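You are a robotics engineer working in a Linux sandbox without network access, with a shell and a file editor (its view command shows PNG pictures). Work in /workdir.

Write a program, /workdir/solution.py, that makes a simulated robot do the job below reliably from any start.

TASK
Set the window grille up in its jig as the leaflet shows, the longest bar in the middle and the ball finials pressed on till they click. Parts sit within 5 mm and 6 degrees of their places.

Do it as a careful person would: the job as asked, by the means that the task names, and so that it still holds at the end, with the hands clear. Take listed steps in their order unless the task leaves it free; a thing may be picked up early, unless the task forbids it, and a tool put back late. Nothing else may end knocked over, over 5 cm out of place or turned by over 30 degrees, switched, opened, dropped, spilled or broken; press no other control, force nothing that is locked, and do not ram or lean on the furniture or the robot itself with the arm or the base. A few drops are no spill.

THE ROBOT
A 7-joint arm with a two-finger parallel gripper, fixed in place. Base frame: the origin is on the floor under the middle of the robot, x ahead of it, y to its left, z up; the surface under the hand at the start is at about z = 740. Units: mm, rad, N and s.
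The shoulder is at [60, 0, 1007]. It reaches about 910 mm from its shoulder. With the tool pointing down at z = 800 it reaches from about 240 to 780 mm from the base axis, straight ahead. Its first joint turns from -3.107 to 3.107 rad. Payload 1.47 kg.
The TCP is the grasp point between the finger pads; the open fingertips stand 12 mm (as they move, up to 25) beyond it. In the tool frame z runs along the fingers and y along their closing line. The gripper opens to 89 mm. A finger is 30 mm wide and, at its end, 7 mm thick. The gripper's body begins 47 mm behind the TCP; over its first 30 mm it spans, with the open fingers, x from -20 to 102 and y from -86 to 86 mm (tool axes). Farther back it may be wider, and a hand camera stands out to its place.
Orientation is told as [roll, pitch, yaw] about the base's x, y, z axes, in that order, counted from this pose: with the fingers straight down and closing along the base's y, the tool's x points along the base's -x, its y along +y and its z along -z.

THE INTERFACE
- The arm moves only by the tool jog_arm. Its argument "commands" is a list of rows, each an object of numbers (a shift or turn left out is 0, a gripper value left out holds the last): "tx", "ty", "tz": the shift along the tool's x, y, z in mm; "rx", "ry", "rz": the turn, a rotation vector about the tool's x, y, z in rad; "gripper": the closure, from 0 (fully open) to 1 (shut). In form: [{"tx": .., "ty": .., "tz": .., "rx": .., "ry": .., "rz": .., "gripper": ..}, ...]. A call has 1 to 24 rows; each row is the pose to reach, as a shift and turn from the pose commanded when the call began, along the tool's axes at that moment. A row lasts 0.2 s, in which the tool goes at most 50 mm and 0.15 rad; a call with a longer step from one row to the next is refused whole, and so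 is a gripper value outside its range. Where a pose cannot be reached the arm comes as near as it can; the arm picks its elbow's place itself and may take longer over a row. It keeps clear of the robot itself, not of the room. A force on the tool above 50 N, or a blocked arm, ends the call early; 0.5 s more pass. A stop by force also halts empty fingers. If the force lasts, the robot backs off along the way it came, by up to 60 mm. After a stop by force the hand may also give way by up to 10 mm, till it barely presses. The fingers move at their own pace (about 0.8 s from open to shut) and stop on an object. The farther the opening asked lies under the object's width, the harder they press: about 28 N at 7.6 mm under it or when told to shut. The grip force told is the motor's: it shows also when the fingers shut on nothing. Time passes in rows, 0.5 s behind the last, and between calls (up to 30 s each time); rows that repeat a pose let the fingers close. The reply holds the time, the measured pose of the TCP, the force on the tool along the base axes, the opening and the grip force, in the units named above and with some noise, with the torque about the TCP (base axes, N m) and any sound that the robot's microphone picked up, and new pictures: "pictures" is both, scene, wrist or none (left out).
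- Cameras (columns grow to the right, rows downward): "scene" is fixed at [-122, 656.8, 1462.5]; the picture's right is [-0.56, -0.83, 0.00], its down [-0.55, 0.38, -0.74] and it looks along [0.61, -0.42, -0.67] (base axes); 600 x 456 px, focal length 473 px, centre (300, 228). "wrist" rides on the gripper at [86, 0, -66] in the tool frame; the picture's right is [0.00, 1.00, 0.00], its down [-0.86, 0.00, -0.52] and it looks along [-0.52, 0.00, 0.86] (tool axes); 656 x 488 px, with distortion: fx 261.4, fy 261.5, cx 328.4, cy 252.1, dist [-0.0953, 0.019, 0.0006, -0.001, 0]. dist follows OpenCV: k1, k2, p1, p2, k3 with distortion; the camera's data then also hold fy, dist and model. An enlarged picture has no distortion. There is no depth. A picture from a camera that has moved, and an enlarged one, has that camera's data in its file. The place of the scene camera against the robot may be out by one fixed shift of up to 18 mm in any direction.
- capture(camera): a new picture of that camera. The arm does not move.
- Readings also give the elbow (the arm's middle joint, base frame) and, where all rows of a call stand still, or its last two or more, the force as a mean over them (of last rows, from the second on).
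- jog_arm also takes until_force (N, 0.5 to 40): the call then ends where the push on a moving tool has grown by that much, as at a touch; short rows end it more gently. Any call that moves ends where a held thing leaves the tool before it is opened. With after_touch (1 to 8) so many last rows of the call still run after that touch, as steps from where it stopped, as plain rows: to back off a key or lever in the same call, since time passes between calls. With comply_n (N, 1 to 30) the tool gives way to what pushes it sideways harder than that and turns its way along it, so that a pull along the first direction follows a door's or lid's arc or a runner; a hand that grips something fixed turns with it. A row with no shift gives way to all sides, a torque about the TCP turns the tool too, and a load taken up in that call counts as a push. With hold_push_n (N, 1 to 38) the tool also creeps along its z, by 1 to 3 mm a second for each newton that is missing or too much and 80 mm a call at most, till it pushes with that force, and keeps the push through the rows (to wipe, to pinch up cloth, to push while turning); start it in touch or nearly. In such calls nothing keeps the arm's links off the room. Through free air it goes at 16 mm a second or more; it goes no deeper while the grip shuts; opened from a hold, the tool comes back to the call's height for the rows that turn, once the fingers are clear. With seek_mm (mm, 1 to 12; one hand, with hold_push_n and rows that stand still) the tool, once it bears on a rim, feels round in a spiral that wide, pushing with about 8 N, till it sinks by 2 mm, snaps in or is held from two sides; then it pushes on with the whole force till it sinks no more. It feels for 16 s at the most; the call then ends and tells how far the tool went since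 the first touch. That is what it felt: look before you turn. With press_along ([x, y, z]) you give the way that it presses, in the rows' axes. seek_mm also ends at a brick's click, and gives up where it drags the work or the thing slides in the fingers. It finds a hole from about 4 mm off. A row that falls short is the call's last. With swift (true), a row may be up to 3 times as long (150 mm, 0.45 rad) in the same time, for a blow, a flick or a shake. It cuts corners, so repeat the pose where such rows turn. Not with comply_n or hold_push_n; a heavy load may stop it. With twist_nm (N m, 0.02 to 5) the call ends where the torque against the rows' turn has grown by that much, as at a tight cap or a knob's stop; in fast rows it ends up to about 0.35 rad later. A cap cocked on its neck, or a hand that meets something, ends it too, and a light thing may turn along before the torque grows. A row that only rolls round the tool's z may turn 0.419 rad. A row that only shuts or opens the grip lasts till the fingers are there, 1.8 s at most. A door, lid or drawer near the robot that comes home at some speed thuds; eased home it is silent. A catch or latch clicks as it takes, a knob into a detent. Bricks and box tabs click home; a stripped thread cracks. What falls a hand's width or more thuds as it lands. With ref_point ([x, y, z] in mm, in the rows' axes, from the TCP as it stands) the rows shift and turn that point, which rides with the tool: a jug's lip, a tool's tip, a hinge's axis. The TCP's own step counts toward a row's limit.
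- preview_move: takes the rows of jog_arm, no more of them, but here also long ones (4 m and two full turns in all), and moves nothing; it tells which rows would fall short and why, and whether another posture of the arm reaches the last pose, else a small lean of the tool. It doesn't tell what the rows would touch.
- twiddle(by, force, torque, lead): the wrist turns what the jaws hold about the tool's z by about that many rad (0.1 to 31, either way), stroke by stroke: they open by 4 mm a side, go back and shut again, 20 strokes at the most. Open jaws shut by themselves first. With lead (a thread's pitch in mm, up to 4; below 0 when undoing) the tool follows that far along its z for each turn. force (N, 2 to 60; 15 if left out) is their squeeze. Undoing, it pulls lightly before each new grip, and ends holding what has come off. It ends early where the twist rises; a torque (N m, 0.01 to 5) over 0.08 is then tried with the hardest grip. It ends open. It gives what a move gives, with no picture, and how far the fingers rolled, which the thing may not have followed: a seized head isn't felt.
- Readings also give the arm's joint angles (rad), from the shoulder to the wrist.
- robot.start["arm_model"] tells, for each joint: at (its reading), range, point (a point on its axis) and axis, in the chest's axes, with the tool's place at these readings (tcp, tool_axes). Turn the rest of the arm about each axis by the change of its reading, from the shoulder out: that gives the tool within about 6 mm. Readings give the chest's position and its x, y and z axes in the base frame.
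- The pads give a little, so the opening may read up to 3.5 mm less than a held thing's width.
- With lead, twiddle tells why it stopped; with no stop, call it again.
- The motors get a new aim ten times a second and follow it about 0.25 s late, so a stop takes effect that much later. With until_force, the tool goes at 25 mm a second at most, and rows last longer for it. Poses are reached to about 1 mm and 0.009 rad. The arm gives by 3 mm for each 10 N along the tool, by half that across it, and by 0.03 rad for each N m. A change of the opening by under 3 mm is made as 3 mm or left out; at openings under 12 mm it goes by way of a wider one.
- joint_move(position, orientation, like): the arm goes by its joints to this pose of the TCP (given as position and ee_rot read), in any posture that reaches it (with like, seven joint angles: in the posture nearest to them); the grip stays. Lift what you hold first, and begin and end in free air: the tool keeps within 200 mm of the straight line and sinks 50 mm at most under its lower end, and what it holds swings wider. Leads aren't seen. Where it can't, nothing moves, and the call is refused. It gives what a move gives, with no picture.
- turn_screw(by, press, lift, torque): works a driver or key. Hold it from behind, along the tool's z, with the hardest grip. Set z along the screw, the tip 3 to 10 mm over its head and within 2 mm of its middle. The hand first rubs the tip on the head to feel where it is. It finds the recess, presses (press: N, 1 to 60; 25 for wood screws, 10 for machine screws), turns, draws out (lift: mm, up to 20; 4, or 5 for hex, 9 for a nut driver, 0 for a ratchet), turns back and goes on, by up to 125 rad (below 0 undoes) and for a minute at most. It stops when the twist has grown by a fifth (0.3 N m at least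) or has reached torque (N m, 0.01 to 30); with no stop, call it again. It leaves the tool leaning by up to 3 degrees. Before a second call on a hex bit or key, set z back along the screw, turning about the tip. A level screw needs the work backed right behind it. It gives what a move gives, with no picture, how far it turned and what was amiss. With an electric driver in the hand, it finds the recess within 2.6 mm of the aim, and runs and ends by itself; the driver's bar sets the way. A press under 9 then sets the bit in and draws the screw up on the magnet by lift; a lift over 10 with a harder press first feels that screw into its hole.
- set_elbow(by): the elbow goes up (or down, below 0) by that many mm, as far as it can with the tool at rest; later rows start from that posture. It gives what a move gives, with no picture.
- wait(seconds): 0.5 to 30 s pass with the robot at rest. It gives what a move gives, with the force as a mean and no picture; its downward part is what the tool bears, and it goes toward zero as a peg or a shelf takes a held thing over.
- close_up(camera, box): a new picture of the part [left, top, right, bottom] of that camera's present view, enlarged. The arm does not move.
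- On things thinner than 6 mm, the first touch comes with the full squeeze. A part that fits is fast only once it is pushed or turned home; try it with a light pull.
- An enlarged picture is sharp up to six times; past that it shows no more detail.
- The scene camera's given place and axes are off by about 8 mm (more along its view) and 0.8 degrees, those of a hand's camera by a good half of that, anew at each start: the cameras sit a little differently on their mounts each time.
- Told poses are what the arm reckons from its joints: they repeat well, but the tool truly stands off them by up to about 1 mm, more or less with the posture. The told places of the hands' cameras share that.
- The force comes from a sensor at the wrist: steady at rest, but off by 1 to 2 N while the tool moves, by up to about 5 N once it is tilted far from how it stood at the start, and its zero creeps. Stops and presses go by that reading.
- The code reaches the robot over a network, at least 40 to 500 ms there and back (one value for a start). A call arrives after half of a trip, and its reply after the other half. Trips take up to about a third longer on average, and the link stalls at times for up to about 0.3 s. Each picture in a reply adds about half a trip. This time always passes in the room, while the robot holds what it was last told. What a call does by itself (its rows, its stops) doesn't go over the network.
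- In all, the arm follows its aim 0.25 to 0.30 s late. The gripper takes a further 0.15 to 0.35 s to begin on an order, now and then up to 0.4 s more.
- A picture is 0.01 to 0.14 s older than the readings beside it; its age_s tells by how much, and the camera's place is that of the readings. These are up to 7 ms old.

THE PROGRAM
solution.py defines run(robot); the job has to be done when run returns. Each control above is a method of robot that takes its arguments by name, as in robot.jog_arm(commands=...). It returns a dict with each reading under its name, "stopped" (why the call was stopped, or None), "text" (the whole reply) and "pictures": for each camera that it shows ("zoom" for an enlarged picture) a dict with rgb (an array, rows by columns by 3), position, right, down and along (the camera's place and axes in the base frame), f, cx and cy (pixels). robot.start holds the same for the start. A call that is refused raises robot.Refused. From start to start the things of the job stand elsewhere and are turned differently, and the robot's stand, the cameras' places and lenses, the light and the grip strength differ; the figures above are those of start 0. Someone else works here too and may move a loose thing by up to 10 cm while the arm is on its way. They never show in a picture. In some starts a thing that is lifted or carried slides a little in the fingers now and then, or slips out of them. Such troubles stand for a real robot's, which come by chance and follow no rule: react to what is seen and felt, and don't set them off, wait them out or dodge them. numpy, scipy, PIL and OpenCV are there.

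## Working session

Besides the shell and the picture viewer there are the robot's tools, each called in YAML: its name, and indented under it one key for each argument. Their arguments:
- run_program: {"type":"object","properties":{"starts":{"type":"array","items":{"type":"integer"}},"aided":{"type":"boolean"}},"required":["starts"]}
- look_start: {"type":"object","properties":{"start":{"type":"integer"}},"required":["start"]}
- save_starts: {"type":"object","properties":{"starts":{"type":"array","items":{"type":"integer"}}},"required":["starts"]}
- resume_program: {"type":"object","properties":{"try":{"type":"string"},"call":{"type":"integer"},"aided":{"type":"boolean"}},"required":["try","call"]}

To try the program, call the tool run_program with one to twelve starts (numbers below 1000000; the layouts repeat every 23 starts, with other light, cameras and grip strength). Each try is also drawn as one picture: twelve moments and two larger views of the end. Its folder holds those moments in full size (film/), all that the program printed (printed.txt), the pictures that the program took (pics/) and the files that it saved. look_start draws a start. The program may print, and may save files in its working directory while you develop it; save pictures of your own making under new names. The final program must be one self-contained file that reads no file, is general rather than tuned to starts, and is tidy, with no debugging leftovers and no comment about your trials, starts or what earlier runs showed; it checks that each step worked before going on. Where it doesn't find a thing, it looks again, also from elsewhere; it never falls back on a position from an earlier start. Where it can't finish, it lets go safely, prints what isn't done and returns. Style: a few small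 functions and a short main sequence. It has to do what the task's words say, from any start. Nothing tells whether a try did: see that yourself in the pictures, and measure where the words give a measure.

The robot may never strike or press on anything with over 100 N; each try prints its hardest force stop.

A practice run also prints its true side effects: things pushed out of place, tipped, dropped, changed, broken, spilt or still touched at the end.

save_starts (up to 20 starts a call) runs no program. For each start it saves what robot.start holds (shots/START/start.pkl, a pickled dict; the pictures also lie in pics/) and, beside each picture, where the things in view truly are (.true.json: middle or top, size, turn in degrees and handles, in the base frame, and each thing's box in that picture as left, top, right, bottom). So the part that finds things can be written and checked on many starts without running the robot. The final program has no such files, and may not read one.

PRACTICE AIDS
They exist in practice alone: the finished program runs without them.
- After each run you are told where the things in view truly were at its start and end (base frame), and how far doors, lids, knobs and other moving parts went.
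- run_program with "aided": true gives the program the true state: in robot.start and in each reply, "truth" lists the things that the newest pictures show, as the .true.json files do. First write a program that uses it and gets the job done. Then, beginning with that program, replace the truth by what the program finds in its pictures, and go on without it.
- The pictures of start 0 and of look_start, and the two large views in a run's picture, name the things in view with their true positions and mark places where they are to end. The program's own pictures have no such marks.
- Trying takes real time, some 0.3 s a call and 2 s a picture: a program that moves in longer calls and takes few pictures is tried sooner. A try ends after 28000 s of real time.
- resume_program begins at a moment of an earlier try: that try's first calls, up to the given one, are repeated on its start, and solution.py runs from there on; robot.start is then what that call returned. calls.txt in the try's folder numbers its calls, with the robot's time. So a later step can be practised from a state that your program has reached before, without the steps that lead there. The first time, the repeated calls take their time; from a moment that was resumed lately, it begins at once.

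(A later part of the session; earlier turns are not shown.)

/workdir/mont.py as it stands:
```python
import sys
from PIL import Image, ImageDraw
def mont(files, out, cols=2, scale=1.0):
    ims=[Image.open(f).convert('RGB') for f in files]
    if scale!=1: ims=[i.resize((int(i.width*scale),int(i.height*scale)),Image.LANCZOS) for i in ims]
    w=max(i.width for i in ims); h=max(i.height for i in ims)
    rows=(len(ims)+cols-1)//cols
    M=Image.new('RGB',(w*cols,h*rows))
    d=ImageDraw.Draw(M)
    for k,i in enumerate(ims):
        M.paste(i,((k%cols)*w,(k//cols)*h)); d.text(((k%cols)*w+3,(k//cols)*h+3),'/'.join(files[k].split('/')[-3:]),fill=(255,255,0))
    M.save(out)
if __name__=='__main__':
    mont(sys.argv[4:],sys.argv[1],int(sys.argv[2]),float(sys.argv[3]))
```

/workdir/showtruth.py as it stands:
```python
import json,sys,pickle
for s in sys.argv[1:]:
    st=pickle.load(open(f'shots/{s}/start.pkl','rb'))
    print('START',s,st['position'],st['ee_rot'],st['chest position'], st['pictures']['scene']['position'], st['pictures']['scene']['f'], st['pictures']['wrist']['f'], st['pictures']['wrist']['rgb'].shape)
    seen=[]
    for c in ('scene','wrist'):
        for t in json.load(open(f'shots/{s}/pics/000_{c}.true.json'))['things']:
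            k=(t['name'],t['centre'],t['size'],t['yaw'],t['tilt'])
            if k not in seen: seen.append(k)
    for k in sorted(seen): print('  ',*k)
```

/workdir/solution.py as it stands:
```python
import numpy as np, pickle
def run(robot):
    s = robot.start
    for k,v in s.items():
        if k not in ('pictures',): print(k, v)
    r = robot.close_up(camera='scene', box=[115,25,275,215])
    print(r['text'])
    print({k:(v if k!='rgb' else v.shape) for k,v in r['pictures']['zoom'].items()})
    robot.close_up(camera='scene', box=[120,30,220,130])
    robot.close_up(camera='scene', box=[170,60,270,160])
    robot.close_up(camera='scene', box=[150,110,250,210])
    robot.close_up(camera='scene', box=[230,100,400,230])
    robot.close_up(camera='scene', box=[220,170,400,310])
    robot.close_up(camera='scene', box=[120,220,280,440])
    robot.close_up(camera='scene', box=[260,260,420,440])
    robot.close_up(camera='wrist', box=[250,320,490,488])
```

View /workdir/v/a.png

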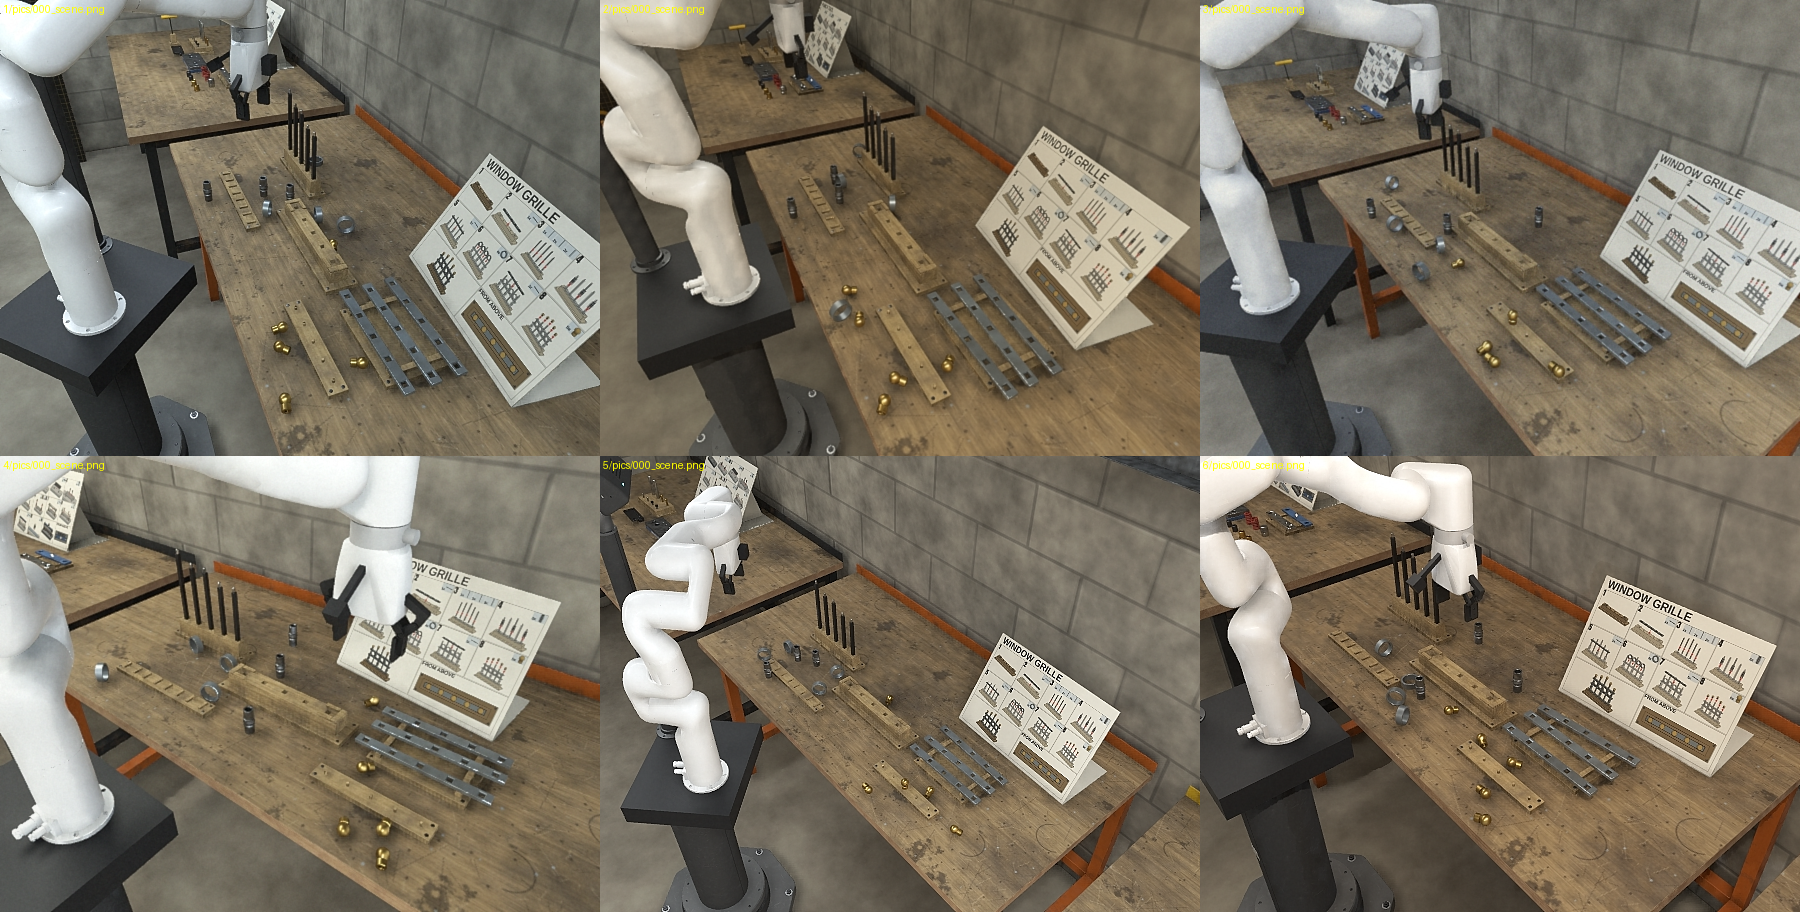

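View /workdir/v/b.png

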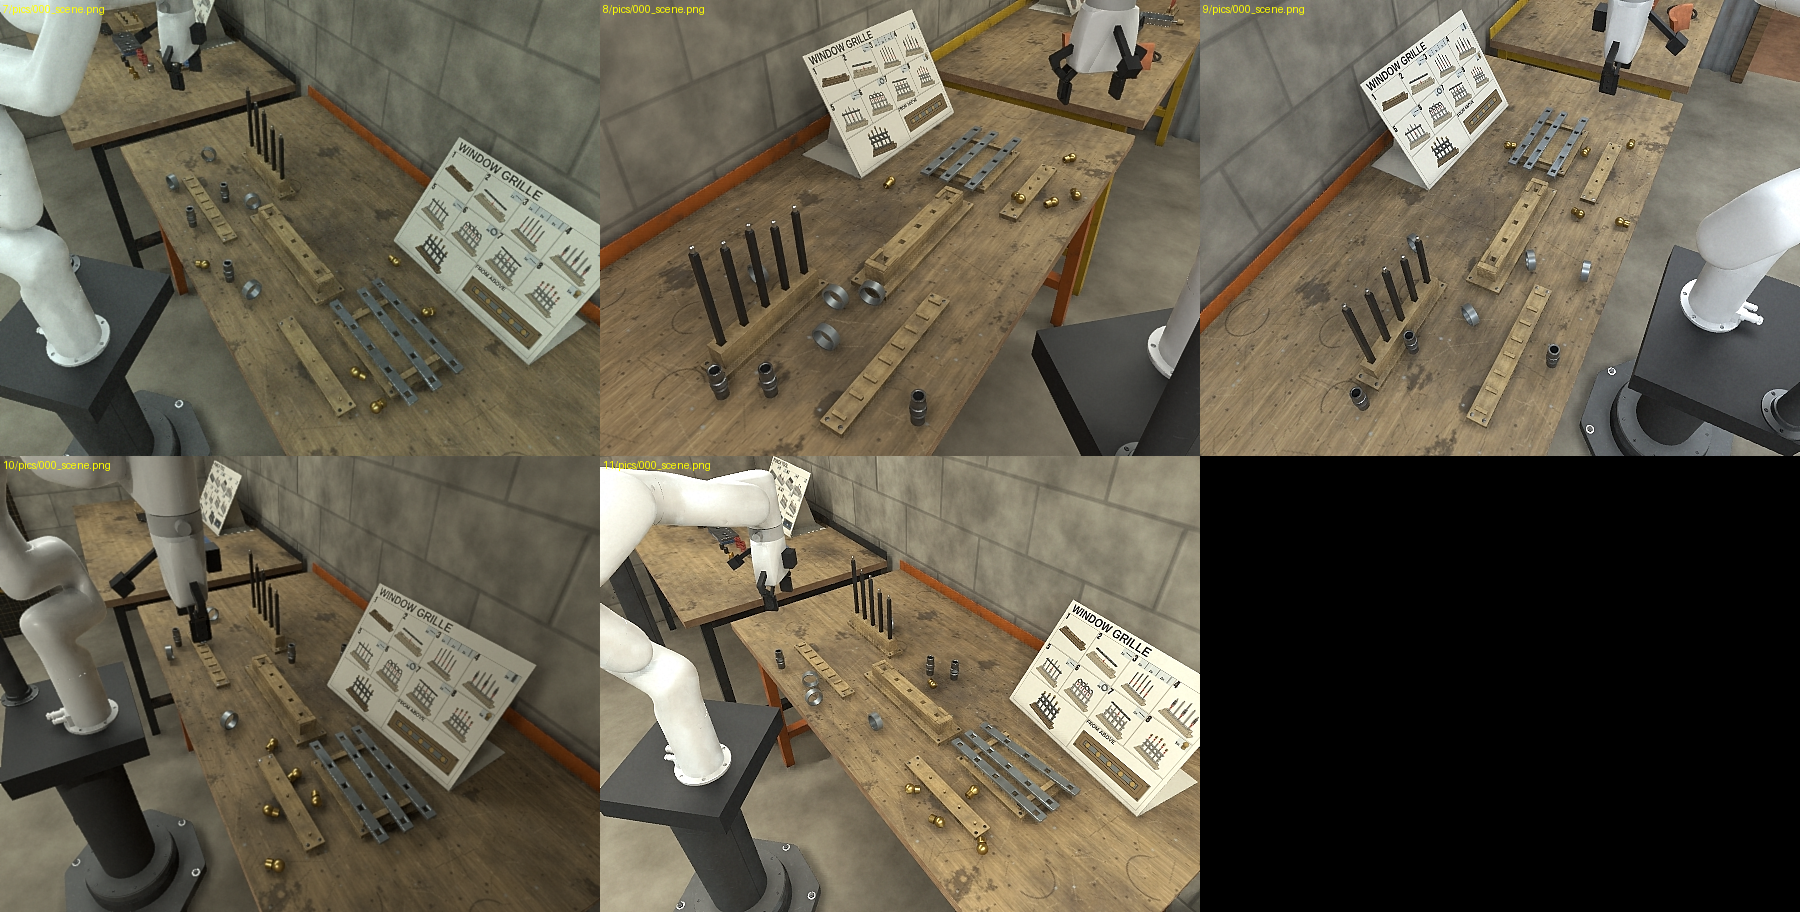

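```bash
cd /workdir; python3 showtruth.py 6 7 8 9 10 11 | grep -v -E "medium|short"; python3 - <<'EOF'
import pickle, numpy as np
for s in range(12):
    st=pickle.load(open(f'shots/{s}/start.pkl','rb'))
    w=st['pictures']['wrist']
    print(s, st['joint angles'], {k:(np.round(v,3).tolist()) for k,v in w.items() if k in('f','fy','cx','cy','dist')}, np.round(w['position']-np.array(st['position']),1), st['arm_model']['point'][0])
print(st.keys(), w.keys())
EOF
```

```text
START 6 [399.6, -233.2, 1040.0] [0.0, 0.0, 0.0] [-0.1, -0.1, 1006.9] [ -263.2 -1146.   1698.5] 626.4 261.4 (488, 656, 3)
   ball finial [387.0, -209.0, 750.0] [23.0, 23.0, 34.0] -97.0 82
   knuckled sleeve [367.0, -114.0, 770.0] [25.0, 25.0, 60.0] 73.0 0
   knuckled sleeve [566.0, -244.0, 770.0] [25.0, 25.0, 60.0] 86.0 0
   knuckled sleeve [627.0, -12.0, 770.0] [25.0, 25.0, 60.0] 55.0 0
   long square bar [555.0, 271.0, 869.0] [10.0, 10.0, 231.0] -90.0 0
   punched rail [440.0, -481.0, 766.0] [270.0, 22.0, 8.0] -90.0 0
   punched rail [505.0, -480.0, 766.0] [270.0, 22.0, 8.0] -90.0 0
   punched rail [558.0, -483.0, 766.0] [270.0, 22.0, 8.0] -84.0 0
   scroll ring [282.0, -166.0, 763.0] [46.0, 16.0, 46.0] 33.0 0
   scroll ring [308.0, -97.0, 763.0] [46.0, 16.0, 46.0] -51.0 0
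   scroll ring [378.0, -52.0, 748.0] [46.0, 16.0, 46.0] -98.0 90
   scroll ring [396.0, 101.0, 763.0] [46.0, 16.0, 46.0] -179.0 0
START 7 [137.3, 509.4, 1108.0] [0.0, 0.0, 0.0] [-0.3, 0.1, 1007.2] [ 648.  -424.5 1591.8] 467.0 261.4 (488, 656, 3)
   ball finial [231.0, 260.0, 750.0] [23.0, 23.0, 34.0] -107.0 84
   knuckled sleeve [144.0, 392.0, 770.0] [25.0, 25.0, 60.0] 93.0 0
   knuckled sleeve [192.0, 510.0, 770.0] [25.0, 25.0, 60.0] -121.0 0
   knuckled sleeve [308.0, 238.0, 770.0] [25.0, 25.0, 60.0] -120.0 0
   long square bar [201.0, 726.0, 869.0] [10.0, 10.0, 231.0] -45.0 0
   punched rail [658.0, 120.0, 766.0] [270.0, 22.0, 8.0] -45.0 0
   punched rail [705.0, 166.0, 766.0] [270.0, 22.0, 8.0] -48.0 0
   punched rail [739.0, 207.0, 766.0] [270.0, 22.0, 8.0] -45.0 0
   scroll ring [24.0, 526.0, 763.0] [46.0, 16.0, 46.0] -30.0 0
   scroll ring [71.0, 684.0, 763.0] [46.0, 16.0, 46.0] 6.0 0
   scroll ring [276.0, 502.0, 763.0] [46.0, 16.0, 46.0] -147.0 0
   scroll ring [375.0, 206.0, 763.0] [46.0, 16.0, 46.0] 57.0 0
START 8 [413.0, 60.8, 1044.3] [-0.002, 0.0, 0.002] [-0.1, 0.0, 1007.0] [-394.4  555.9 1439.1] 544.0 261.4 (488, 656, 3)
   ball finial [648.0, 378.0, 750.0] [23.0, 23.0, 34.0] -152.0 84
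   knuckled sleeve [40.0, 451.0, 770.0] [25.0, 25.0, 60.0] 90.0 0
   knuckled sleeve [131.0, 658.0, 770.0] [25.0, 25.0, 60.0] -122.0 0
   knuckled sleeve [142.0, 731.0, 770.0] [25.0, 25.0, 60.0] -117.0 0
   long square bar [201.0, 726.0, 869.0] [10.0, 10.0, 231.0] -45.0 0
   punched rail [658.0, 120.0, 766.0] [270.0, 22.0, 8.0] -45.0 0
   punched rail [703.0, 165.0, 766.0] [270.0, 22.0, 8.0] -45.0 0
   punched rail [737.0, 201.0, 766.0] [270.0, 22.0, 8.0] -46.0 0
   scroll ring [203.0, 566.0, 763.0] [46.0, 16.0, 46.0] 48.0 0
   scroll ring [286.0, 477.0, 763.0] [46.0, 16.0, 46.0] -124.0 0
   scroll ring [290.0, 542.0, 763.0] [46.0, 16.0, 46.0] -130.0 0
   scroll ring [379.0, 675.0, 763.0] [46.0, 16.0, 46.0] 37.0 0
START 9 [380.2, -162.1, 1107.2] [0.002, 0.0, 0.0] [-0.2, 0.0, 1007.1] [ 227.9  655.7 1598.9] 466.4 261.4 (488, 656, 3)
   ball finial [396.0, -120.0, 750.0] [23.0, 23.0, 34.0] -87.0 84
   knuckled sleeve [312.0, 261.0, 770.0] [25.0, 25.0, 60.0] 63.0 0
   knuckled sleeve [568.0, 353.0, 770.0] [25.0, 25.0, 60.0] 41.0 0
   knuckled sleeve [590.0, 484.0, 770.0] [25.0, 25.0, 60.0] -173.0 0
   long square bar [605.0, 421.0, 869.0] [10.0, 10.0, 231.0] -90.0 0
   punched rail [500.0, -330.0, 766.0] [270.0, 22.0, 8.0] -90.0 0
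   punched rail [565.0, -329.0, 766.0] [270.0, 22.0, 8.0] -91.0 0
   punched rail [610.0, -330.0, 766.0] [270.0, 22.0, 8.0] -90.0 0
   scroll ring [322.0, 45.0, 763.0] [46.0, 16.0, 46.0] 101.0 0
   scroll ring [441.0, 69.0, 763.0] [46.0, 16.0, 46.0] 123.0 0
   scroll ring [497.0, 247.0, 763.0] [46.0, 16.0, 46.0] -29.0 0
   scroll ring [697.0, 139.0, 763.0] [46.0, 16.0, 46.0] -22.0 0
START 10 [293.8, -288.4, 1101.9] [0.002, 0.002, 0.002] [-0.1, -0.1, 1007.0] [ 185.7 -901.1 1435.1] 410.1 261.4 (488, 656, 3)
   ball finial [420.0, -294.0, 750.0] [23.0, 23.0, 34.0] -79.0 84
   knuckled sleeve [332.0, 229.0, 770.0] [25.0, 25.0, 60.0] 144.0 0
   knuckled sleeve [609.0, -8.0, 770.0] [25.0, 25.0, 60.0] 64.0 0
   knuckled sleeve [747.0, -76.0, 770.0] [25.0, 25.0, 60.0] 68.0 0
   long square bar [605.0, 271.0, 869.0] [10.0, 10.0, 231.0] -90.0 0
   punched rail [500.0, -480.0, 766.0] [270.0, 22.0, 8.0] -90.0 0
   punched rail [560.0, -481.0, 766.0] [270.0, 22.0, 8.0] -92.0 0
   punched rail [610.0, -480.0, 766.0] [270.0, 22.0, 8.0] -90.0 0
   scroll ring [293.0, 166.0, 763.0] [46.0, 16.0, 46.0] 78.0 0
   scroll ring [356.0, -187.0, 763.0] [46.0, 16.0, 46.0] 24.0 0
   scroll ring [402.0, 194.0, 775.0] [46.0, 16.0, 46.0] 19.0 0
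   scroll ring [475.0, 337.0, 763.0] [46.0, 16.0, 46.0] -162.0 0
START 11 [175.7, 313.0, 1023.2] [0.0, 0.0, 0.0] [0.1, -0.0, 1007.0] [ 637.3 -599.4 1533.8] 450.4 261.4 (488, 656, 3)
   ball finial [555.0, 368.0, 750.0] [23.0, 23.0, 34.0] -167.0 82
   knuckled sleeve [101.0, 390.0, 770.0] [25.0, 25.0, 60.0] 174.0 0
   knuckled sleeve [542.0, 425.0, 770.0] [25.0, 25.0, 60.0] 73.0 0
   knuckled sleeve [613.0, 415.0, 770.0] [25.0, 25.0, 60.0] -130.0 0
   long square bar [271.0, 655.0, 869.0] [10.0, 10.0, 231.0] -45.0 0
   punched rail [728.0, 50.0, 766.0] [270.0, 22.0, 8.0] -45.0 0
   punched rail [756.0, 81.0, 766.0] [270.0, 22.0, 8.0] -45.0 0
   punched rail [798.0, 120.0, 766.0] [270.0, 22.0, 8.0] -41.0 0
   scroll ring [216.0, 321.0, 763.0] [46.0, 16.0, 46.0] -160.0 0
   scroll ring [250.0, 248.0, 763.0] [46.0, 16.0, 46.0] -136.0 0
   scroll ring [385.0, 646.0, 763.0] [46.0, 16.0, 46.0] -76.0 0
   scroll ring [432.0, 182.0, 763.0] [46.0, 16.0, 46.0] 136.0 0
0 [0.96, -0.244, -0.368, 2.119, -0.093, 1.253, -2.512] {'f': 261.4, 'cx': 328.4, 'cy': 252.1, 'fy': 261.5, 'dist': [-0.095, 0.019, 0.001, -0.001, 0.0]} [-86.5   0.3  66. ] [60.0, 0.0, 0.0]
1 [1.164, -0.051, 0.037, 1.813, 0.002, 1.379, -1.941] {'f': 261.4, 'cx': 328.4, 'cy': 252.1, 'fy': 261.5, 'dist': [-0.095, 0.019, 0.001, -0.001, 0.0]} [-85.2  -0.4  63.5] [60.0, 0.0, 0.0]
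2 [0.766, -0.188, 0.042, 1.857, 0.009, 1.473, -2.335] {'f': 261.4, 'cx': 328.4, 'cy': 252.1, 'fy': 261.5, 'dist': [-0.095, 0.019, 0.001, -0.001, 0.0]} [-86.6  -0.2  65.8] [60.0, 0.0, 0.0]
3 [0.853, -0.037, 0.031, 1.897, 0.002, 1.283, -2.257] {'f': 261.4, 'cx': 328.4, 'cy': 252.1, 'fy': 261.5, 'dist': [-0.095, 0.019, 0.001, -0.001, 0.0]} [-86.    0.1  65.7] [60.0, 0.0, 0.0]
4 [-0.714, 0.033, -0.056, 1.778, 0.002, 1.33, 2.372] {'f': 261.4, 'cx': 328.4, 'cy': 252.1, 'fy': 261.5, 'dist': [-0.095, 0.019, 0.001, -0.001, 0.0]} [-86.7  -0.3  65.8] [60.0, 0.0, 0.0]
5 [1.51, -0.147, 0.014, 1.785, 0.002, 1.503, -1.618] {'f': 261.4, 'cx': 328.4, 'cy': 252.1, 'fy': 261.5, 'dist': [-0.095, 0.019, 0.001, -0.001, 0.0]} [-86.8   0.3  65.8] [60.0, 0.0, 0.0]
6 [-0.721, -0.229, 0.106, 2.07, 0.024, 1.299, 2.519] {'f': 261.4, 'cx': 328.4, 'cy': 252.1, 'fy': 261.5, 'dist': [-0.095, 0.019, 0.001, -0.001, 0.0]} [-86.    0.3  65.8] [60.0, 0.0, 0.0]
7 [1.419, 0.145, 0.002, 1.461, 0.0, 1.536, -1.721] {'f': 261.4, 'cx': 328.4, 'cy': 252.1, 'fy': 261.5, 'dist': [-0.095, 0.019, 0.001, -0.001, 0.0]} [-86.9   0.2  66. ] [60.0, 0.0, 0.0]
8 [1.365, -0.747, -0.86, 2.183, -0.543, 1.511, -2.449] {'f': 261.4, 'cx': 328.4, 'cy': 252.1, 'fy': 261.5, 'dist': [-0.095, 0.019, 0.001, -0.001, 0.0]} [-86.9   0.1  66. ] [60.0, 0.0, 0.0]
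9 [-0.646, -0.396, 0.136, 2.025, 0.052, 1.511, 2.62] {'f': 261.4, 'cx': 328.4, 'cy': 252.1, 'fy': 261.5, 'dist': [-0.095, 0.019, 0.001, -0.001, 0.0]} [-85.9  -0.6  66.1] [60.0, 0.0, 0.0]
10 [-0.869, -0.353, -0.017, 2.007, -0.005, 1.489, 2.255] {'f': 261.4, 'cx': 328.4, 'cy': 252.1, 'fy': 261.5, 'dist': [-0.095, 0.019, 0.001, -0.001, 0.0]} [-86.4  -0.8  66.1] [60.0, 0.0, 0.0]
11 [1.18, -0.496, 0.03, 2.344, 0.016, 1.292, -1.939] {'f': 261.4, 'cx': 328.4, 'cy': 252.1, 'fy': 261.5, 'dist': [-0.095, 0.019, 0.001, -0.001, 0.0]} [-86.2   0.1  66.1] [60.0, 0.0, 0.0]
dict_keys(['stopped', 'text', 't', 'position', 'ee_rot', 'force', 'moment', 'opening', 'gripper_force', 'joint angles', 'elbow', 'chest position', 'chest axes', 'pictures', 'arm_model']) dict_keys(['position', 'right', 'down', 'along', 'f', 'cx', 'cy', 'fy', 'dist', 'model', 'age_s', 'rgb'])
```

```bash
cd /workdir; cat > xlib.py <<'EOF'
import numpy as np, pickle, time
from scipy.spatial.transform import Rotation as Rot
R0=np.diag([-1.,1,-1])
def rot_of(r): return Rot.from_euler('xyz',r['ee_rot']).as_matrix()@R0
def rpy(R): return Rot.from_matrix(R@R0).as_euler('xyz')
def tool(yaw,tilt=0.,lean=0.):
    """camera side (+x) points to azimuth yaw; tilt>0: fingers swing toward camera side (camera goes up)"""
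    return Rot.from_euler('z',yaw).as_matrix()@np.diag([1.,-1,-1])@Rot.from_euler('y',tilt).as_matrix()@Rot.from_euler('x',lean).as_matrix()
class X:
    def __init__(s,robot):
        s.r=robot; s.last=robot.start; s.p=np.array(s.last['position']); s.R=rot_of(s.last); s.log=[]
    def note(s,r,tag=''):
        s.last=r; s.log.append((tag,r)); return r
    def go(s,p,R=None,grip=None,step=40,ang=0.14,hold=0,**kw):
        p=np.array(p,float); R=s.R if R is None else R
        while True:
            d=s.R.T@(p-s.p); w=Rot.from_matrix(s.R.T@R).as_rotvec()
            n=max(1,int(np.ceil(max(np.linalg.norm(d)/step,np.linalg.norm(w)/ang))))
            m=min(n,24-hold)
            rows=[]
            for i in list(range(1,m+1))+[m]*hold:
                row=dict(zip(('tx','ty','tz','rx','ry','rz'),map(float,np.r_[d,w]*i/n)))
                if grip is not None: row['gripper']=grip
                rows.append(row)
            r=s.note(s.r.jog_arm(commands=rows,**kw))
            s.p=s.p+s.R@d*m/n; s.R=s.R@Rot.from_rotvec(w*m/n).as_matrix()
            err=np.array(r['position'])-s.p; ea=Rot.from_matrix(s.R.T@rot_of(r)).magnitude()
            print('go',np.round(s.p,1),'err',np.round(err,1),round(ea,4),'q',r['joint angles'],'F',r['force'],'M',r['moment'],'op',r['opening'],r['gripper_force'],'t',r['t'],r['stopped'], '|'.join(l for l in r['text'].split('\n') if l.split(':')[0] not in ('t','position','ee_rot','force','moment','opening','gripper_force','joint angles','elbow','chest position','chest axes')))
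            if r['stopped'] or np.linalg.norm(err)>3 or ea>0.03:
                s.p=np.array(r['position']); s.R=rot_of(r); return r
            if m==n: return r
    def jm(s,p,R,like=None):
        kw={} if like is None else dict(like=list(map(float,like)))
        r=s.note(s.r.joint_move(position=list(map(float,p)),orientation=list(map(float,rpy(R))),**kw))
        s.p=np.array(p,float); s.R=R
        print('jm',np.round(p,1),r['text'].replace('\n',' | '))
        return r
    def grip(s,g): return s.go(s.p,s.R,grip=g)
    def cap(s,cam='wrist',tag=''): return s.note(s.r.capture(camera=cam),tag)
    def zoom(s,box,cam='wrist',tag=''): return s.note(s.r.close_up(camera=cam,box=[int(b) for b in box]),tag)
    def zoom_at(s,P,half,cam='wrist',tag=''):
        if cam=='wrist':
            c=s.p+s.R@np.array([86,0,-66.]); A=s.R@np.array([[0,1,0],[-.856,0,-.517],[-.517,0,.856]]).T
            v=A.T@(np.array(P)-c); x=v[:2]/v[2]; r2=x@x; u=261.4*x*(1-.0953*r2+.019*r2*r2)+[328.4,252.1]; W,H=656,488
        else:
            k=s.r.start['pictures']['scene']; v=np.array([k['right'],k['down'],k['along']])@(np.array(P)-k['position']); u=k['f']*v[:2]/v[2]+[k['cx'],k['cy']]; W,H=600,456
        hw,hh=half,half*H/W
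        u=np.clip(u,[hw,hh],[W-hw,H-hh])
        return s.zoom([u[0]-hw,u[1]-hh,u[0]+hw,u[1]+hh],cam,tag)
    def save(s): pickle.dump((s.r.start,s.log),open('log.pkl','wb'))
EOF
cat > e1.py <<'EOF'
def run(robot):
    x=X(robot); t0=time.time()
    x.go([400,0,1100],tool(np.pi*0.8),pictures='both')
    print(x.last['text'])
    x.go([400,0,1000],tool(np.pi*0.5),pictures='both')
    x.go([400,-50,900],tool(0.0),pictures='both')
    x.go([480,-50,880],tool(0.0,0.3),pictures='both')
    x.save()
EOF
cat xlib.py e1.py > solution.py
```

```text
(no output)
```

run_program:
  starts: [2]
  aided: true

```text
start 2: the program ran to its end; ended at 11 s after 4 calls; force stops 0; side effects: none; picture: runs/003_start2/film.png
truly, at the start (base frame, mm): punched rail middle [443.0, -383.0, 766.0], turned -88.0 degrees; punched rail middle [497.0, -381.0, 766.0], turned -92.0 degrees; punched rail middle [552.0, -381.0, 766.0], turned -92.0 degrees; short square bar middle [555.0, 179.0, 844.0], turned -90.0 degrees; medium square bar middle [555.0, 323.0, 857.0], turned -90.0 degrees; long square bar middle [555.0, 371.0, 869.0], turned -90.0 degrees; medium square bar middle [555.0, 275.0, 857.0], turned -90.0 degrees; short square bar middle [555.0, 227.0, 844.0], turned -90.0 degrees; knuckled sleeve middle [396.0, 206.0, 770.0], turned -97.0 degrees; knuckled sleeve middle [419.0, 312.0, 770.0], turned -104.0 degrees; knuckled sleeve middle [258.0, 197.0, 770.0], turned 114.0 degrees; scroll ring middle [516.0, 105.0, 763.0], turned -115.0 degrees; scroll ring middle [552.0, 438.0, 763.0], turned 150.0 degrees; scroll ring middle [427.0, 279.0, 763.0], turned 98.0 degrees; scroll ring middle [251.0, -202.0, 763.0], turned -170.0 degrees; ball finial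 middle [291.0, -143.0, 750.0], turned -92.0 degrees
truly, at the end (base frame, mm): punched rail middle [443.0, -383.0, 766.0], turned -88.0 degrees; punched rail middle [497.0, -381.0, 766.0], turned -92.0 degrees; punched rail middle [552.0, -381.0, 766.0], turned -92.0 degrees; short square bar middle [555.0, 179.0, 844.0], turned -90.0 degrees; knuckled sleeve middle [396.0, 206.0, 770.0], turned -97.0 degrees; knuckled sleeve middle [419.0, 312.0, 770.0], turned -104.0 degrees; knuckled sleeve middle [258.0, 197.0, 770.0], turned 114.0 degrees; scroll ring middle [516.0, 105.0, 763.0], turned -115.0 degrees; scroll ring middle [552.0, 438.0, 763.0], turned 150.0 degrees; scroll ring middle [427.0, 279.0, 763.0], turned 98.0 degrees; scroll ring middle [251.0, -202.0, 763.0], turned -170.0 degrees; ball finial middle [291.0, -143.0, 750.0], turned -92.0 degrees; ball finial middle [280.0, -232.0, 750.0], turned -28.0 degrees; ball finial middle [290.0, -390.0, 750.0], turned -158.0 degrees; ball finial middle [388.0, -404.0, 751.0], turned 41.0 degrees; ball finial middle [247.0, -422.0, 750.0], turned 161.0 degrees
go [ 400.    0. 1100.] err [ 0.  -0.1 -0.7] 0.0028 q [0.433, -0.494, -0.321, 2.101, -0.15, 1.511, -2.356] F [0.2, 0.4, -0.3] M [-0.06, 0.03, 0.0] op 88.7 0.1 t 2.4 None joints allow a turn about the tool's z of: [6.283, -1.92]
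t: 2.4
position: [400.0, -0.1, 1099.3]
ee_rot: [0.002, -0.002, -0.628]
force: [0.2, 0.4, -0.3]
moment: [-0.06, 0.03, 0.0]
opening: 88.7
gripper_force: 0.1
joint angles: [0.433, -0.494, -0.321, 2.101, -0.15, 1.511, -2.356]
elbow: [-20.1, -55.1, 1288.9]
joints allow a turn about the tool's z of: [6.283, -1.92]
chest position: [0.1, 0.3, 1007.0]
chest axes: [[1.0, 0.0, 0.0], [0.0, 1.0, 0.0], [0.0, 0.0, 1.0]]
go [ 400.    0. 1000.] err [ 0.  -0.2  0. ] 0.0088 q [0.23, -0.473, -0.199, 2.386, -0.091, 1.223, -1.48] F [-0.2, 0.0, 0.0] M [-0.01, -0.02, -0.01] op 88.7 0.1 t 5.0 None joints allow a turn about the tool's z of: [5.934, -2.793]
go [400. -50. 900.] err [-0.9  0.2 -0.8] 0.0063 q [-0.093, -0.342, -0.052, 2.592, -0.024, 0.89, -0.12] F [0.1, 0.2, -0.2] M [-0.03, 0.01, 0.0] op 88.7 0.1 t 8.6 None joints allow a turn about the tool's z of: [4.014, -3.665]
go [480. -50. 880.] err [-0.5 -0.3  0.1] 0.004 q [-0.052, -0.188, -0.075, 2.623, 0.058, 0.414, -0.18] F [0.1, 0.5, -0.6] M [-0.07, -0.03, -0.02] op 88.7 0.0 t 10.6 None joints allow a turn about the tool's z of: [4.014, -3.665]
```

```bash
cd /workdir; ls runs/003_start2 runs/003_start2/pics; python3 mont.py v/a.png 2 1 runs/003_start2/pics/00[1-9]*.png
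```

```text
runs/003_start2:
calls.txt
film
film.png
log.pkl
pics
printed.txt
solution.py

runs/003_start2/pics:
000_scene.json
000_scene.png
000_wrist.json
000_wrist.png
001_scene.json
001_scene.png
001_wrist.json
001_wrist.png
002_scene.json
002_scene.png
002_wrist.json
002_wrist.png
003_scene.json
003_scene.png
003_wrist.json
003_wrist.png
004_scene.json
004_scene.png
004_wrist.json
004_wrist.png
```

View /workdir/v/a.png

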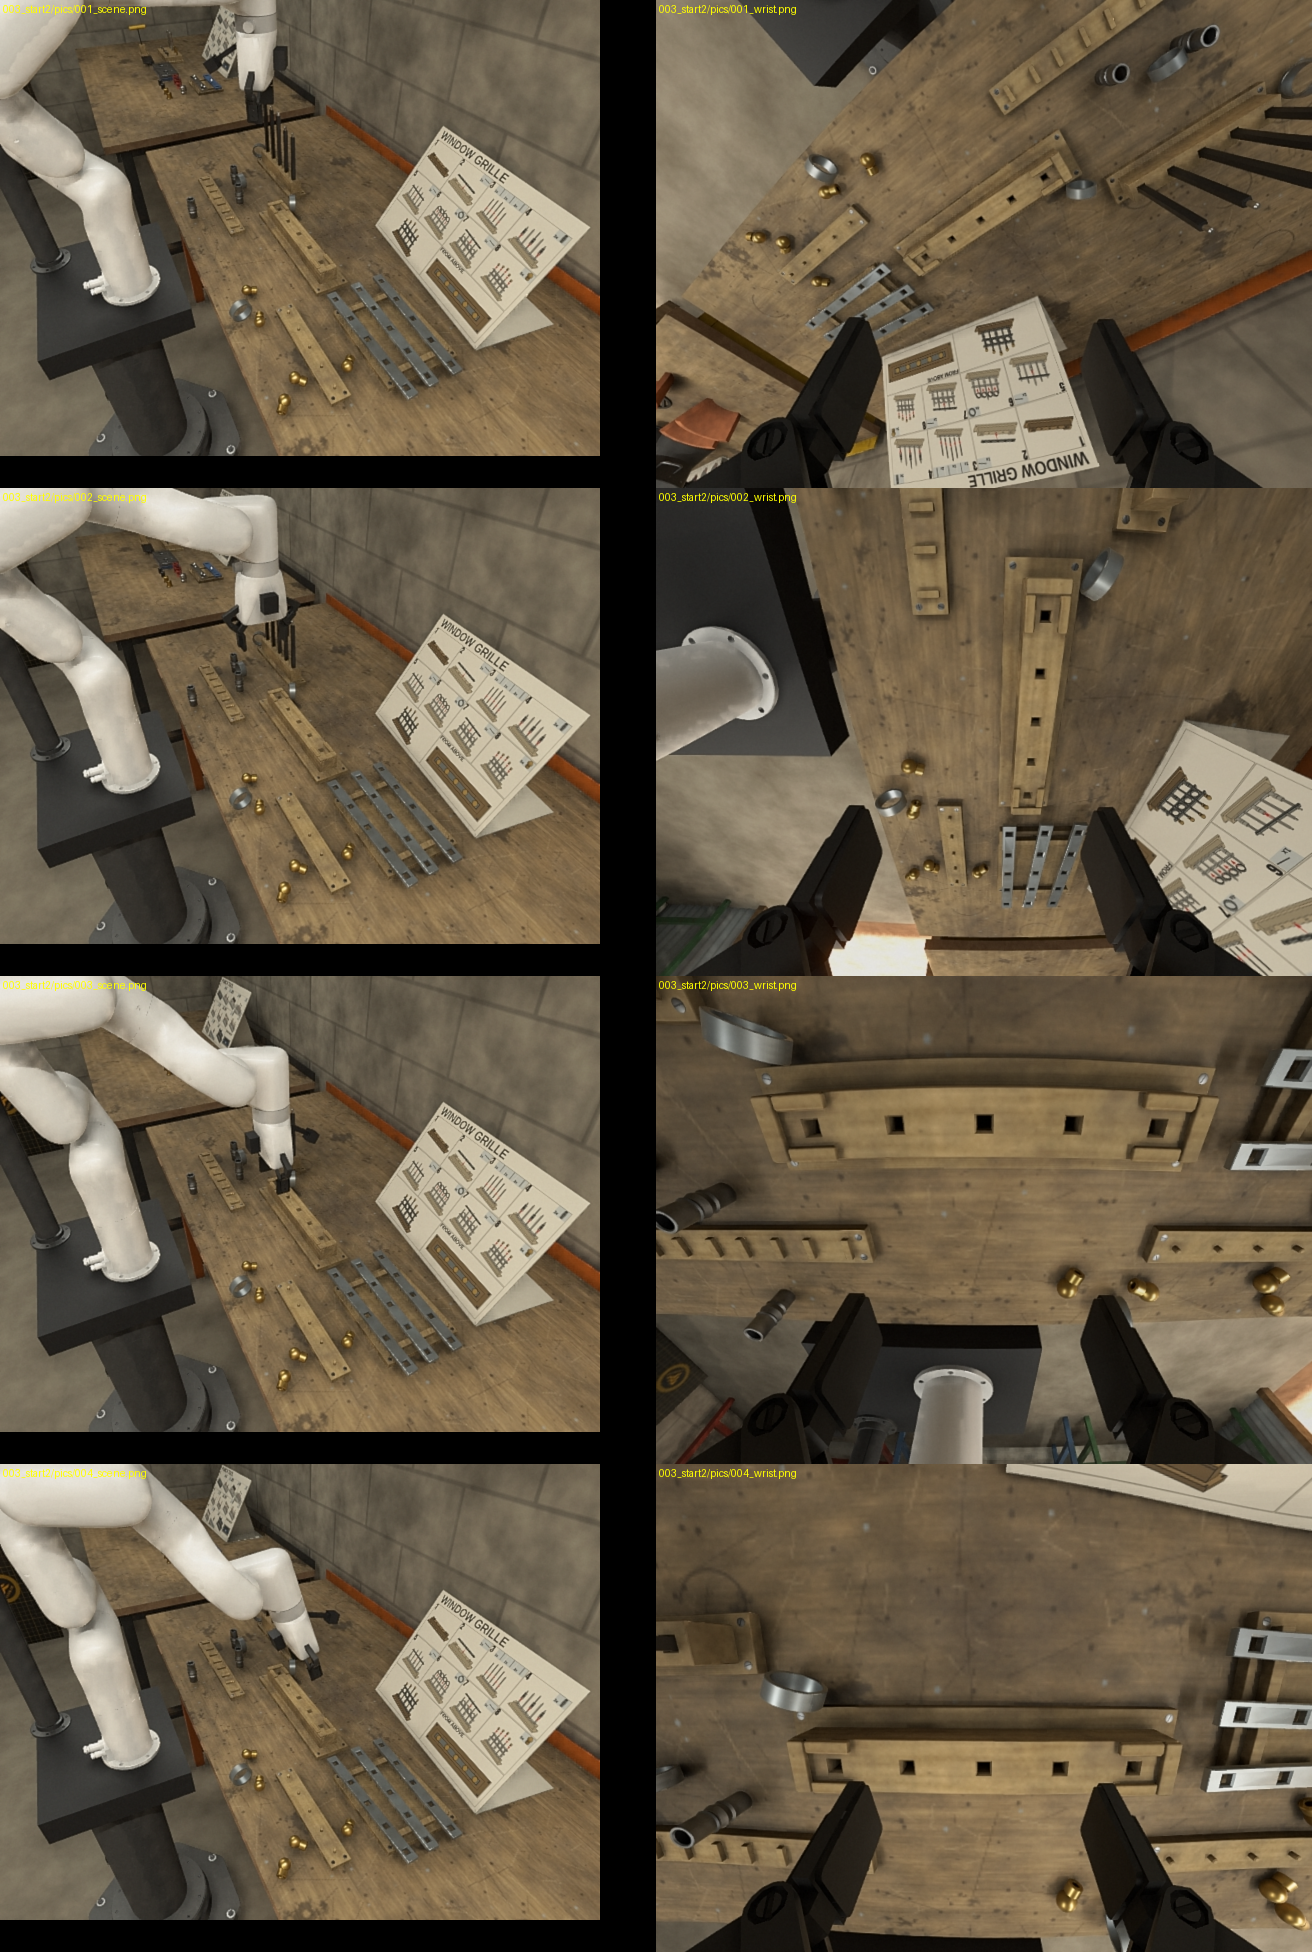

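```bash
cd /workdir; cat > e2.py <<'EOF'
def run(robot):
    x=X(robot)
    k=robot.start['pictures']['scene']; C=k['position']
    x.go([400,0,1100],tool(np.pi*0.5))
    x.go([400,-300,1100],tool(0))
    P=np.array([420,-330,1020.])
    v=P+[0,0,80]-C; v/=np.linalg.norm(v)
    z=np.array([0,0,-1.]); z-=v*(z@v); z/=np.linalg.norm(z)
    # side view: tool y = -v
    for name,xa in (('side',np.cross(-v,z)),('camside',-v),('back',v)):
        R=np.c_[xa,np.cross(z,xa),z]
        if name=='back':
            x.go(P,np.c_[np.cross(-v,z),-v,z])
        x.go(P,R,grip=0.)
        x.zoom_at(P-R[:,2]*90,130,'scene',name)
        x.zoom_at(P-R[:,2]*25,60,'scene',name)
        if name!='camside':
          for g in (0.5,0.75,1.0):
            x.grip(g)
            x.zoom_at(P-R[:,2]*25,60,'scene',name)
    x.go([450,-300,1100],tool(0),grip=0)
    x.go([500,-200,1000],tool(-0.2,1.2),pictures='wrist')
    x.zoom([150,60,500,320])
    x.save()
EOF
cat xlib.py e2.py > solution.py
```

```text
(no output)
```

run_program:
  starts: [2]

```text
start 2: the program ran to its end; ended at 42 s after 27 calls; force stops 0; side effects: none; picture: runs/004_start2/film.png
truly, at the start (base frame, mm): punched rail middle [443.0, -383.0, 766.0], turned -88.0 degrees; punched rail middle [497.0, -381.0, 766.0], turned -92.0 degrees; punched rail middle [552.0, -381.0, 766.0], turned -92.0 degrees; short square bar middle [555.0, 179.0, 844.0], turned -90.0 degrees; medium square bar middle [555.0, 323.0, 857.0], turned -90.0 degrees; long square bar middle [555.0, 371.0, 869.0], turned -90.0 degrees; medium square bar middle [555.0, 275.0, 857.0], turned -90.0 degrees; short square bar middle [555.0, 227.0, 844.0], turned -90.0 degrees; knuckled sleeve middle [396.0, 206.0,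 770.0], turned -97.0 degrees; knuckled sleeve middle [419.0, 312.0, 770.0], turned -104.0 degrees; knuckled sleeve middle [258.0, 197.0, 770.0], turned 114.0 degrees; scroll ring middle [516.0, 105.0, 763.0], turned -115.0 degrees; scroll ring middle [552.0, 438.0, 763.0], turned 150.0 degrees; scroll ring middle [427.0, 279.0, 763.0], turned 98.0 degrees; scroll ring middle [251.0, -202.0, 763.0], turned -170.0 degrees; ball finial middle [291.0, -143.0, 750.0], turned -92.0 degrees
truly, at the end (base frame, mm): punched rail middle [443.0, -383.0, 766.0], turned -88.0 degrees; punched rail middle [497.0, -381.0, 766.0], turned -92.0 degrees; punched rail middle [552.0, -381.0, 766.0], turned -92.0 degrees; short square bar middle [555.0, 179.0, 844.0], turned -90.0 degrees; medium square bar middle [555.0, 323.0, 857.0], turned -90.0 degrees; long square bar middle [555.0, 371.0, 869.0], turned -90.0 degrees; medium square bar middle [555.0, 275.0, 857.0], turned -90.0 degrees; short square bar middle [555.0, 227.0, 844.0], turned -90.0 degrees; knuckled sleeve middle [396.0, 206.0, 770.0], turned -97.0 degrees; knuckled sleeve middle [258.0, 197.0, 770.0], turned 114.0 degrees; scroll ring middle [516.0, 105.0, 763.0], turned -115.0 degrees; scroll ring middle [427.0, 279.0, 763.0], turned 98.0 degrees; scroll ring middle [251.0, -202.0, 763.0], turned -170.0 degrees; ball finial middle [291.0, -143.0, 750.0], turned -92.0 degrees; ball finial middle [280.0, -232.0, 750.0], turned -28.0 degrees; ball finial middle [290.0, -390.0, 750.0], turned -158.0 degrees
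a turn about the tool's z of: [2.793, -3.316]
go [ 420. -330. 1020.] err [-0.2  0.2 -0.6] 0.0052 q [-0.133, 0.045, -0.377, 1.913, -0.553, 1.285, 0.278] F [0.5, 0.1, 0.1] M [-0.01, 0.07, -0.03] op 22.4 0.1 t 13.5 None mean force: [0.49, 0.09, 0.14]|joints allow a turn about the tool's z of: [2.793, -3.316]
go [ 420. -330. 1020.] err [-0.3  0.2 -0.6] 0.0052 q [-0.133, 0.045, -0.377, 1.913, -0.553, 1.285, 0.279] F [0.6, 0.1, 0.1] M [0.0, 0.08, -0.03] op 0.0 23.3 t 15.8 None mean force: [0.52, 0.08, 0.1]|joints allow a turn about the tool's z of: [2.793, -3.316]
go [ 420. -330. 1020.] err [-0.1 -0.2 -0.6] 0.0027 q [-0.11, 0.051, -0.398, 1.908, -0.553, 1.29, 1.85] F [0.5, 0.3, -0.1] M [-0.05, 0.08, -0.02] op 88.7 0.2 t 19.6 None joints allow a turn about the tool's z of: [1.222, -4.887]
go [ 420. -330. 1020.] err [-0.3  0.1 -0.4] 0.003 q [-0.145, 0.052, -0.365, 1.904, -0.55, 1.293, 0.274] F [0.5, -0.2, 0.0] M [0.02, 0.08, -0.05] op 88.7 0.0 t 24.1 None joints allow a turn about the tool's z of: [2.793, -3.316]
go [ 420. -330. 1020.] err [-0.3  0.7 -0.6] 0.0034 q [-0.176, 0.045, -0.33, 1.911, -0.553, 1.29, -1.292] F [0.7, 0.2, -0.5] M [-0.05, 0.11, -0.04] op 88.7 0.0 t 27.4 None joints allow a turn about the tool's z of: [4.363, -1.745]
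go [ 420. -330. 1020.] err [-0.5  0.3 -0.7] 0.0039 q [-0.176, 0.047, -0.332, 1.909, -0.553, 1.29, -1.29] F [0.4, 0.1, -0.1] M [-0.02, 0.07, -0.03] op 44.9 0.2 t 30.7 None mean force: [0.49, 0.2, -0.17]|joints allow a turn about the tool's z of: [4.363, -1.745]
go [ 420. -330. 1020.] err [-0.5  0.3 -0.7] 0.0039 q [-0.176, 0.047, -0.332, 1.909, -0.553, 1.29, -1.29] F [0.4, 0.2, -0.1] M [-0.04, 0.07, -0.02] op 22.1 0.1 t 33.0 None mean force: [0.49, 0.17, -0.13]|joints allow a turn about the tool's z of: [4.363, -1.745]
go [ 420. -330. 1020.] err [-0.5  0.3 -0.7] 0.0039 q [-0.176, 0.047, -0.332, 1.909, -0.553, 1.29, -1.29] F [0.5, 0.1, -0.1] M [-0.03, 0.08, -0.03] op 0.0 22.6 t 35.0 None mean force: [0.48, 0.18, -0.13]|joints allow a turn about the tool's z of: [4.363, -1.745]
go [ 450. -300. 1100.] err [-0.4  0.6  0. ] 0.0016 q [-0.265, 0.058, -0.407, 1.597, 0.023, 1.492, -0.675] F [-0.1, 0.1, -0.3] M [-0.02, -0.01, 0.0] op 88.7 0.0 t 38.0 None joints allow a turn about the tool's z of: [3.665, -2.269]
go [ 500. -200. 1000.] err [-0.8  0.5 -0.8] 0.0032 q [0.923, -0.764, -1.267, 2.824, 0.344, -0.695, -0.963] F [0.0, 2.1, -0.9] M [-0.16, -0.12, -0.29] op 88.7 0.0 t 40.7 None joints allow a turn about the tool's z of: [5.236, -3.142]
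```

```bash
cd /workdir; cat > grid.py <<'EOF'
import pickle,numpy as np,cv2
from xlib import *
st,log=pickle.load(open('runs/004_start2/log.pkl','rb'))
out=[]
for tag,r in log:
    if tag and 'zoom' in r['pictures']:
        k=r['pictures']['zoom']; p=np.array(r['position']); R=rot_of(r)
        A=np.array([k['right'],k['down'],k['along']])
        ax=R[:,0] if tag=='side' else R[:,1]
        big=k['f']<1200
        S=2 if big else 4
        us=np.arange(-130*S,130*S)/S if big else np.arange(-95*S,95*S)/S
        zs=np.arange(-260*S,40*S)/S if big else np.arange(-95*S,35*S)/S
        U,Z=np.meshgrid(us,zs)
        P=p+U[...,None]*ax+Z[...,None]*R[:,2]
        v=(P-k['position'])@A.T
        im=cv2.remap(k['rgb'],(k['f']*v[...,0]/v[...,2]+k['cx']).astype('f4'),(k['f']*v[...,1]/v[...,2]+k['cy']).astype('f4'),cv2.INTER_LINEAR)
        im=(255*(im/255.)**0.6).astype('u1')
        for u in range(-120,121,20):
            c=int((u-us[0])*S); cv2.line(im,(c,0),(c,2000),(255,0,0) if u==0 else (0,160,255),1); cv2.putText(im,str(u),(c+1,10),0,.35,(255,255,0))
        for z in range(-260,41,20):
            c=int((z-zs[0])*S); cv2.line(im,(0,c),(2000,c),(255,0,0) if z==0 else (0,160,255),1); cv2.putText(im,str(z),(0,c-1),0,.35,(255,255,0))
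        f=f'v/g{len(out)}.png'; cv2.imwrite(f,im[...,::-1]); out.append(f); print(f,tag,r['opening'],k['f'])
EOF
python3 grid.py; python3 mont.py v/a.png 3 1 v/g0.png v/g5.png v/g7.png;  python3 mont.py v/b.png 2 1 v/g1.png v/g4.png v/g8.png v/g9.png v/g10.png v/g11.png; ls runs/004_start2/pics | tail -4
```

```text
032_wrist.json
032_wrist.png
033_zoom.json
033_zoom.pngTraceback (most recent call last):
  File "/workdir/grid.py", line 7, in <module>
    k=r['pictures']['zoom']; p=np.array(r['position']); R=rot_of(r)
                                        ~^^^^^^^^^^^^
KeyError: 'position'
Traceback (most recent call last):
  File "/workdir/mont.py", line 14, in <module>
    mont(sys.argv[4:],sys.argv[1],int(sys.argv[2]),float(sys.argv[3]))
    ~~~~^^^^^^^^^^^^^^^^^^^^^^^^^^^^^^^^^^^^^^^^^^^^^^^^^^^^^^^^^^^^^^
  File "/workdir/mont.py", line 4, in mont
    ims=[Image.open(f).convert('RGB') for f in files]
         ~~~~~~~~~~^^^
FileNotFoundError: [Errno 2] No such file or directory: 'v/g0.png'
Traceback (most recent call last):
  File "/workdir/mont.py", line 14, in <module>
    mont(sys.argv[4:],sys.argv[1],int(sys.argv[2]),float(sys.argv[3]))
    ~~~~^^^^^^^^^^^^^^^^^^^^^^^^^^^^^^^^^^^^^^^^^^^^^^^^^^^^^^^^^^^^^^
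  File "/workdir/mont.py", line 4, in mont
    ims=[Image.open(f).convert('RGB') for f in files]
         ~~~~~~~~~~^^^
FileNotFoundError: [Errno 2] No such file or directory: 'v/g1.png'
```

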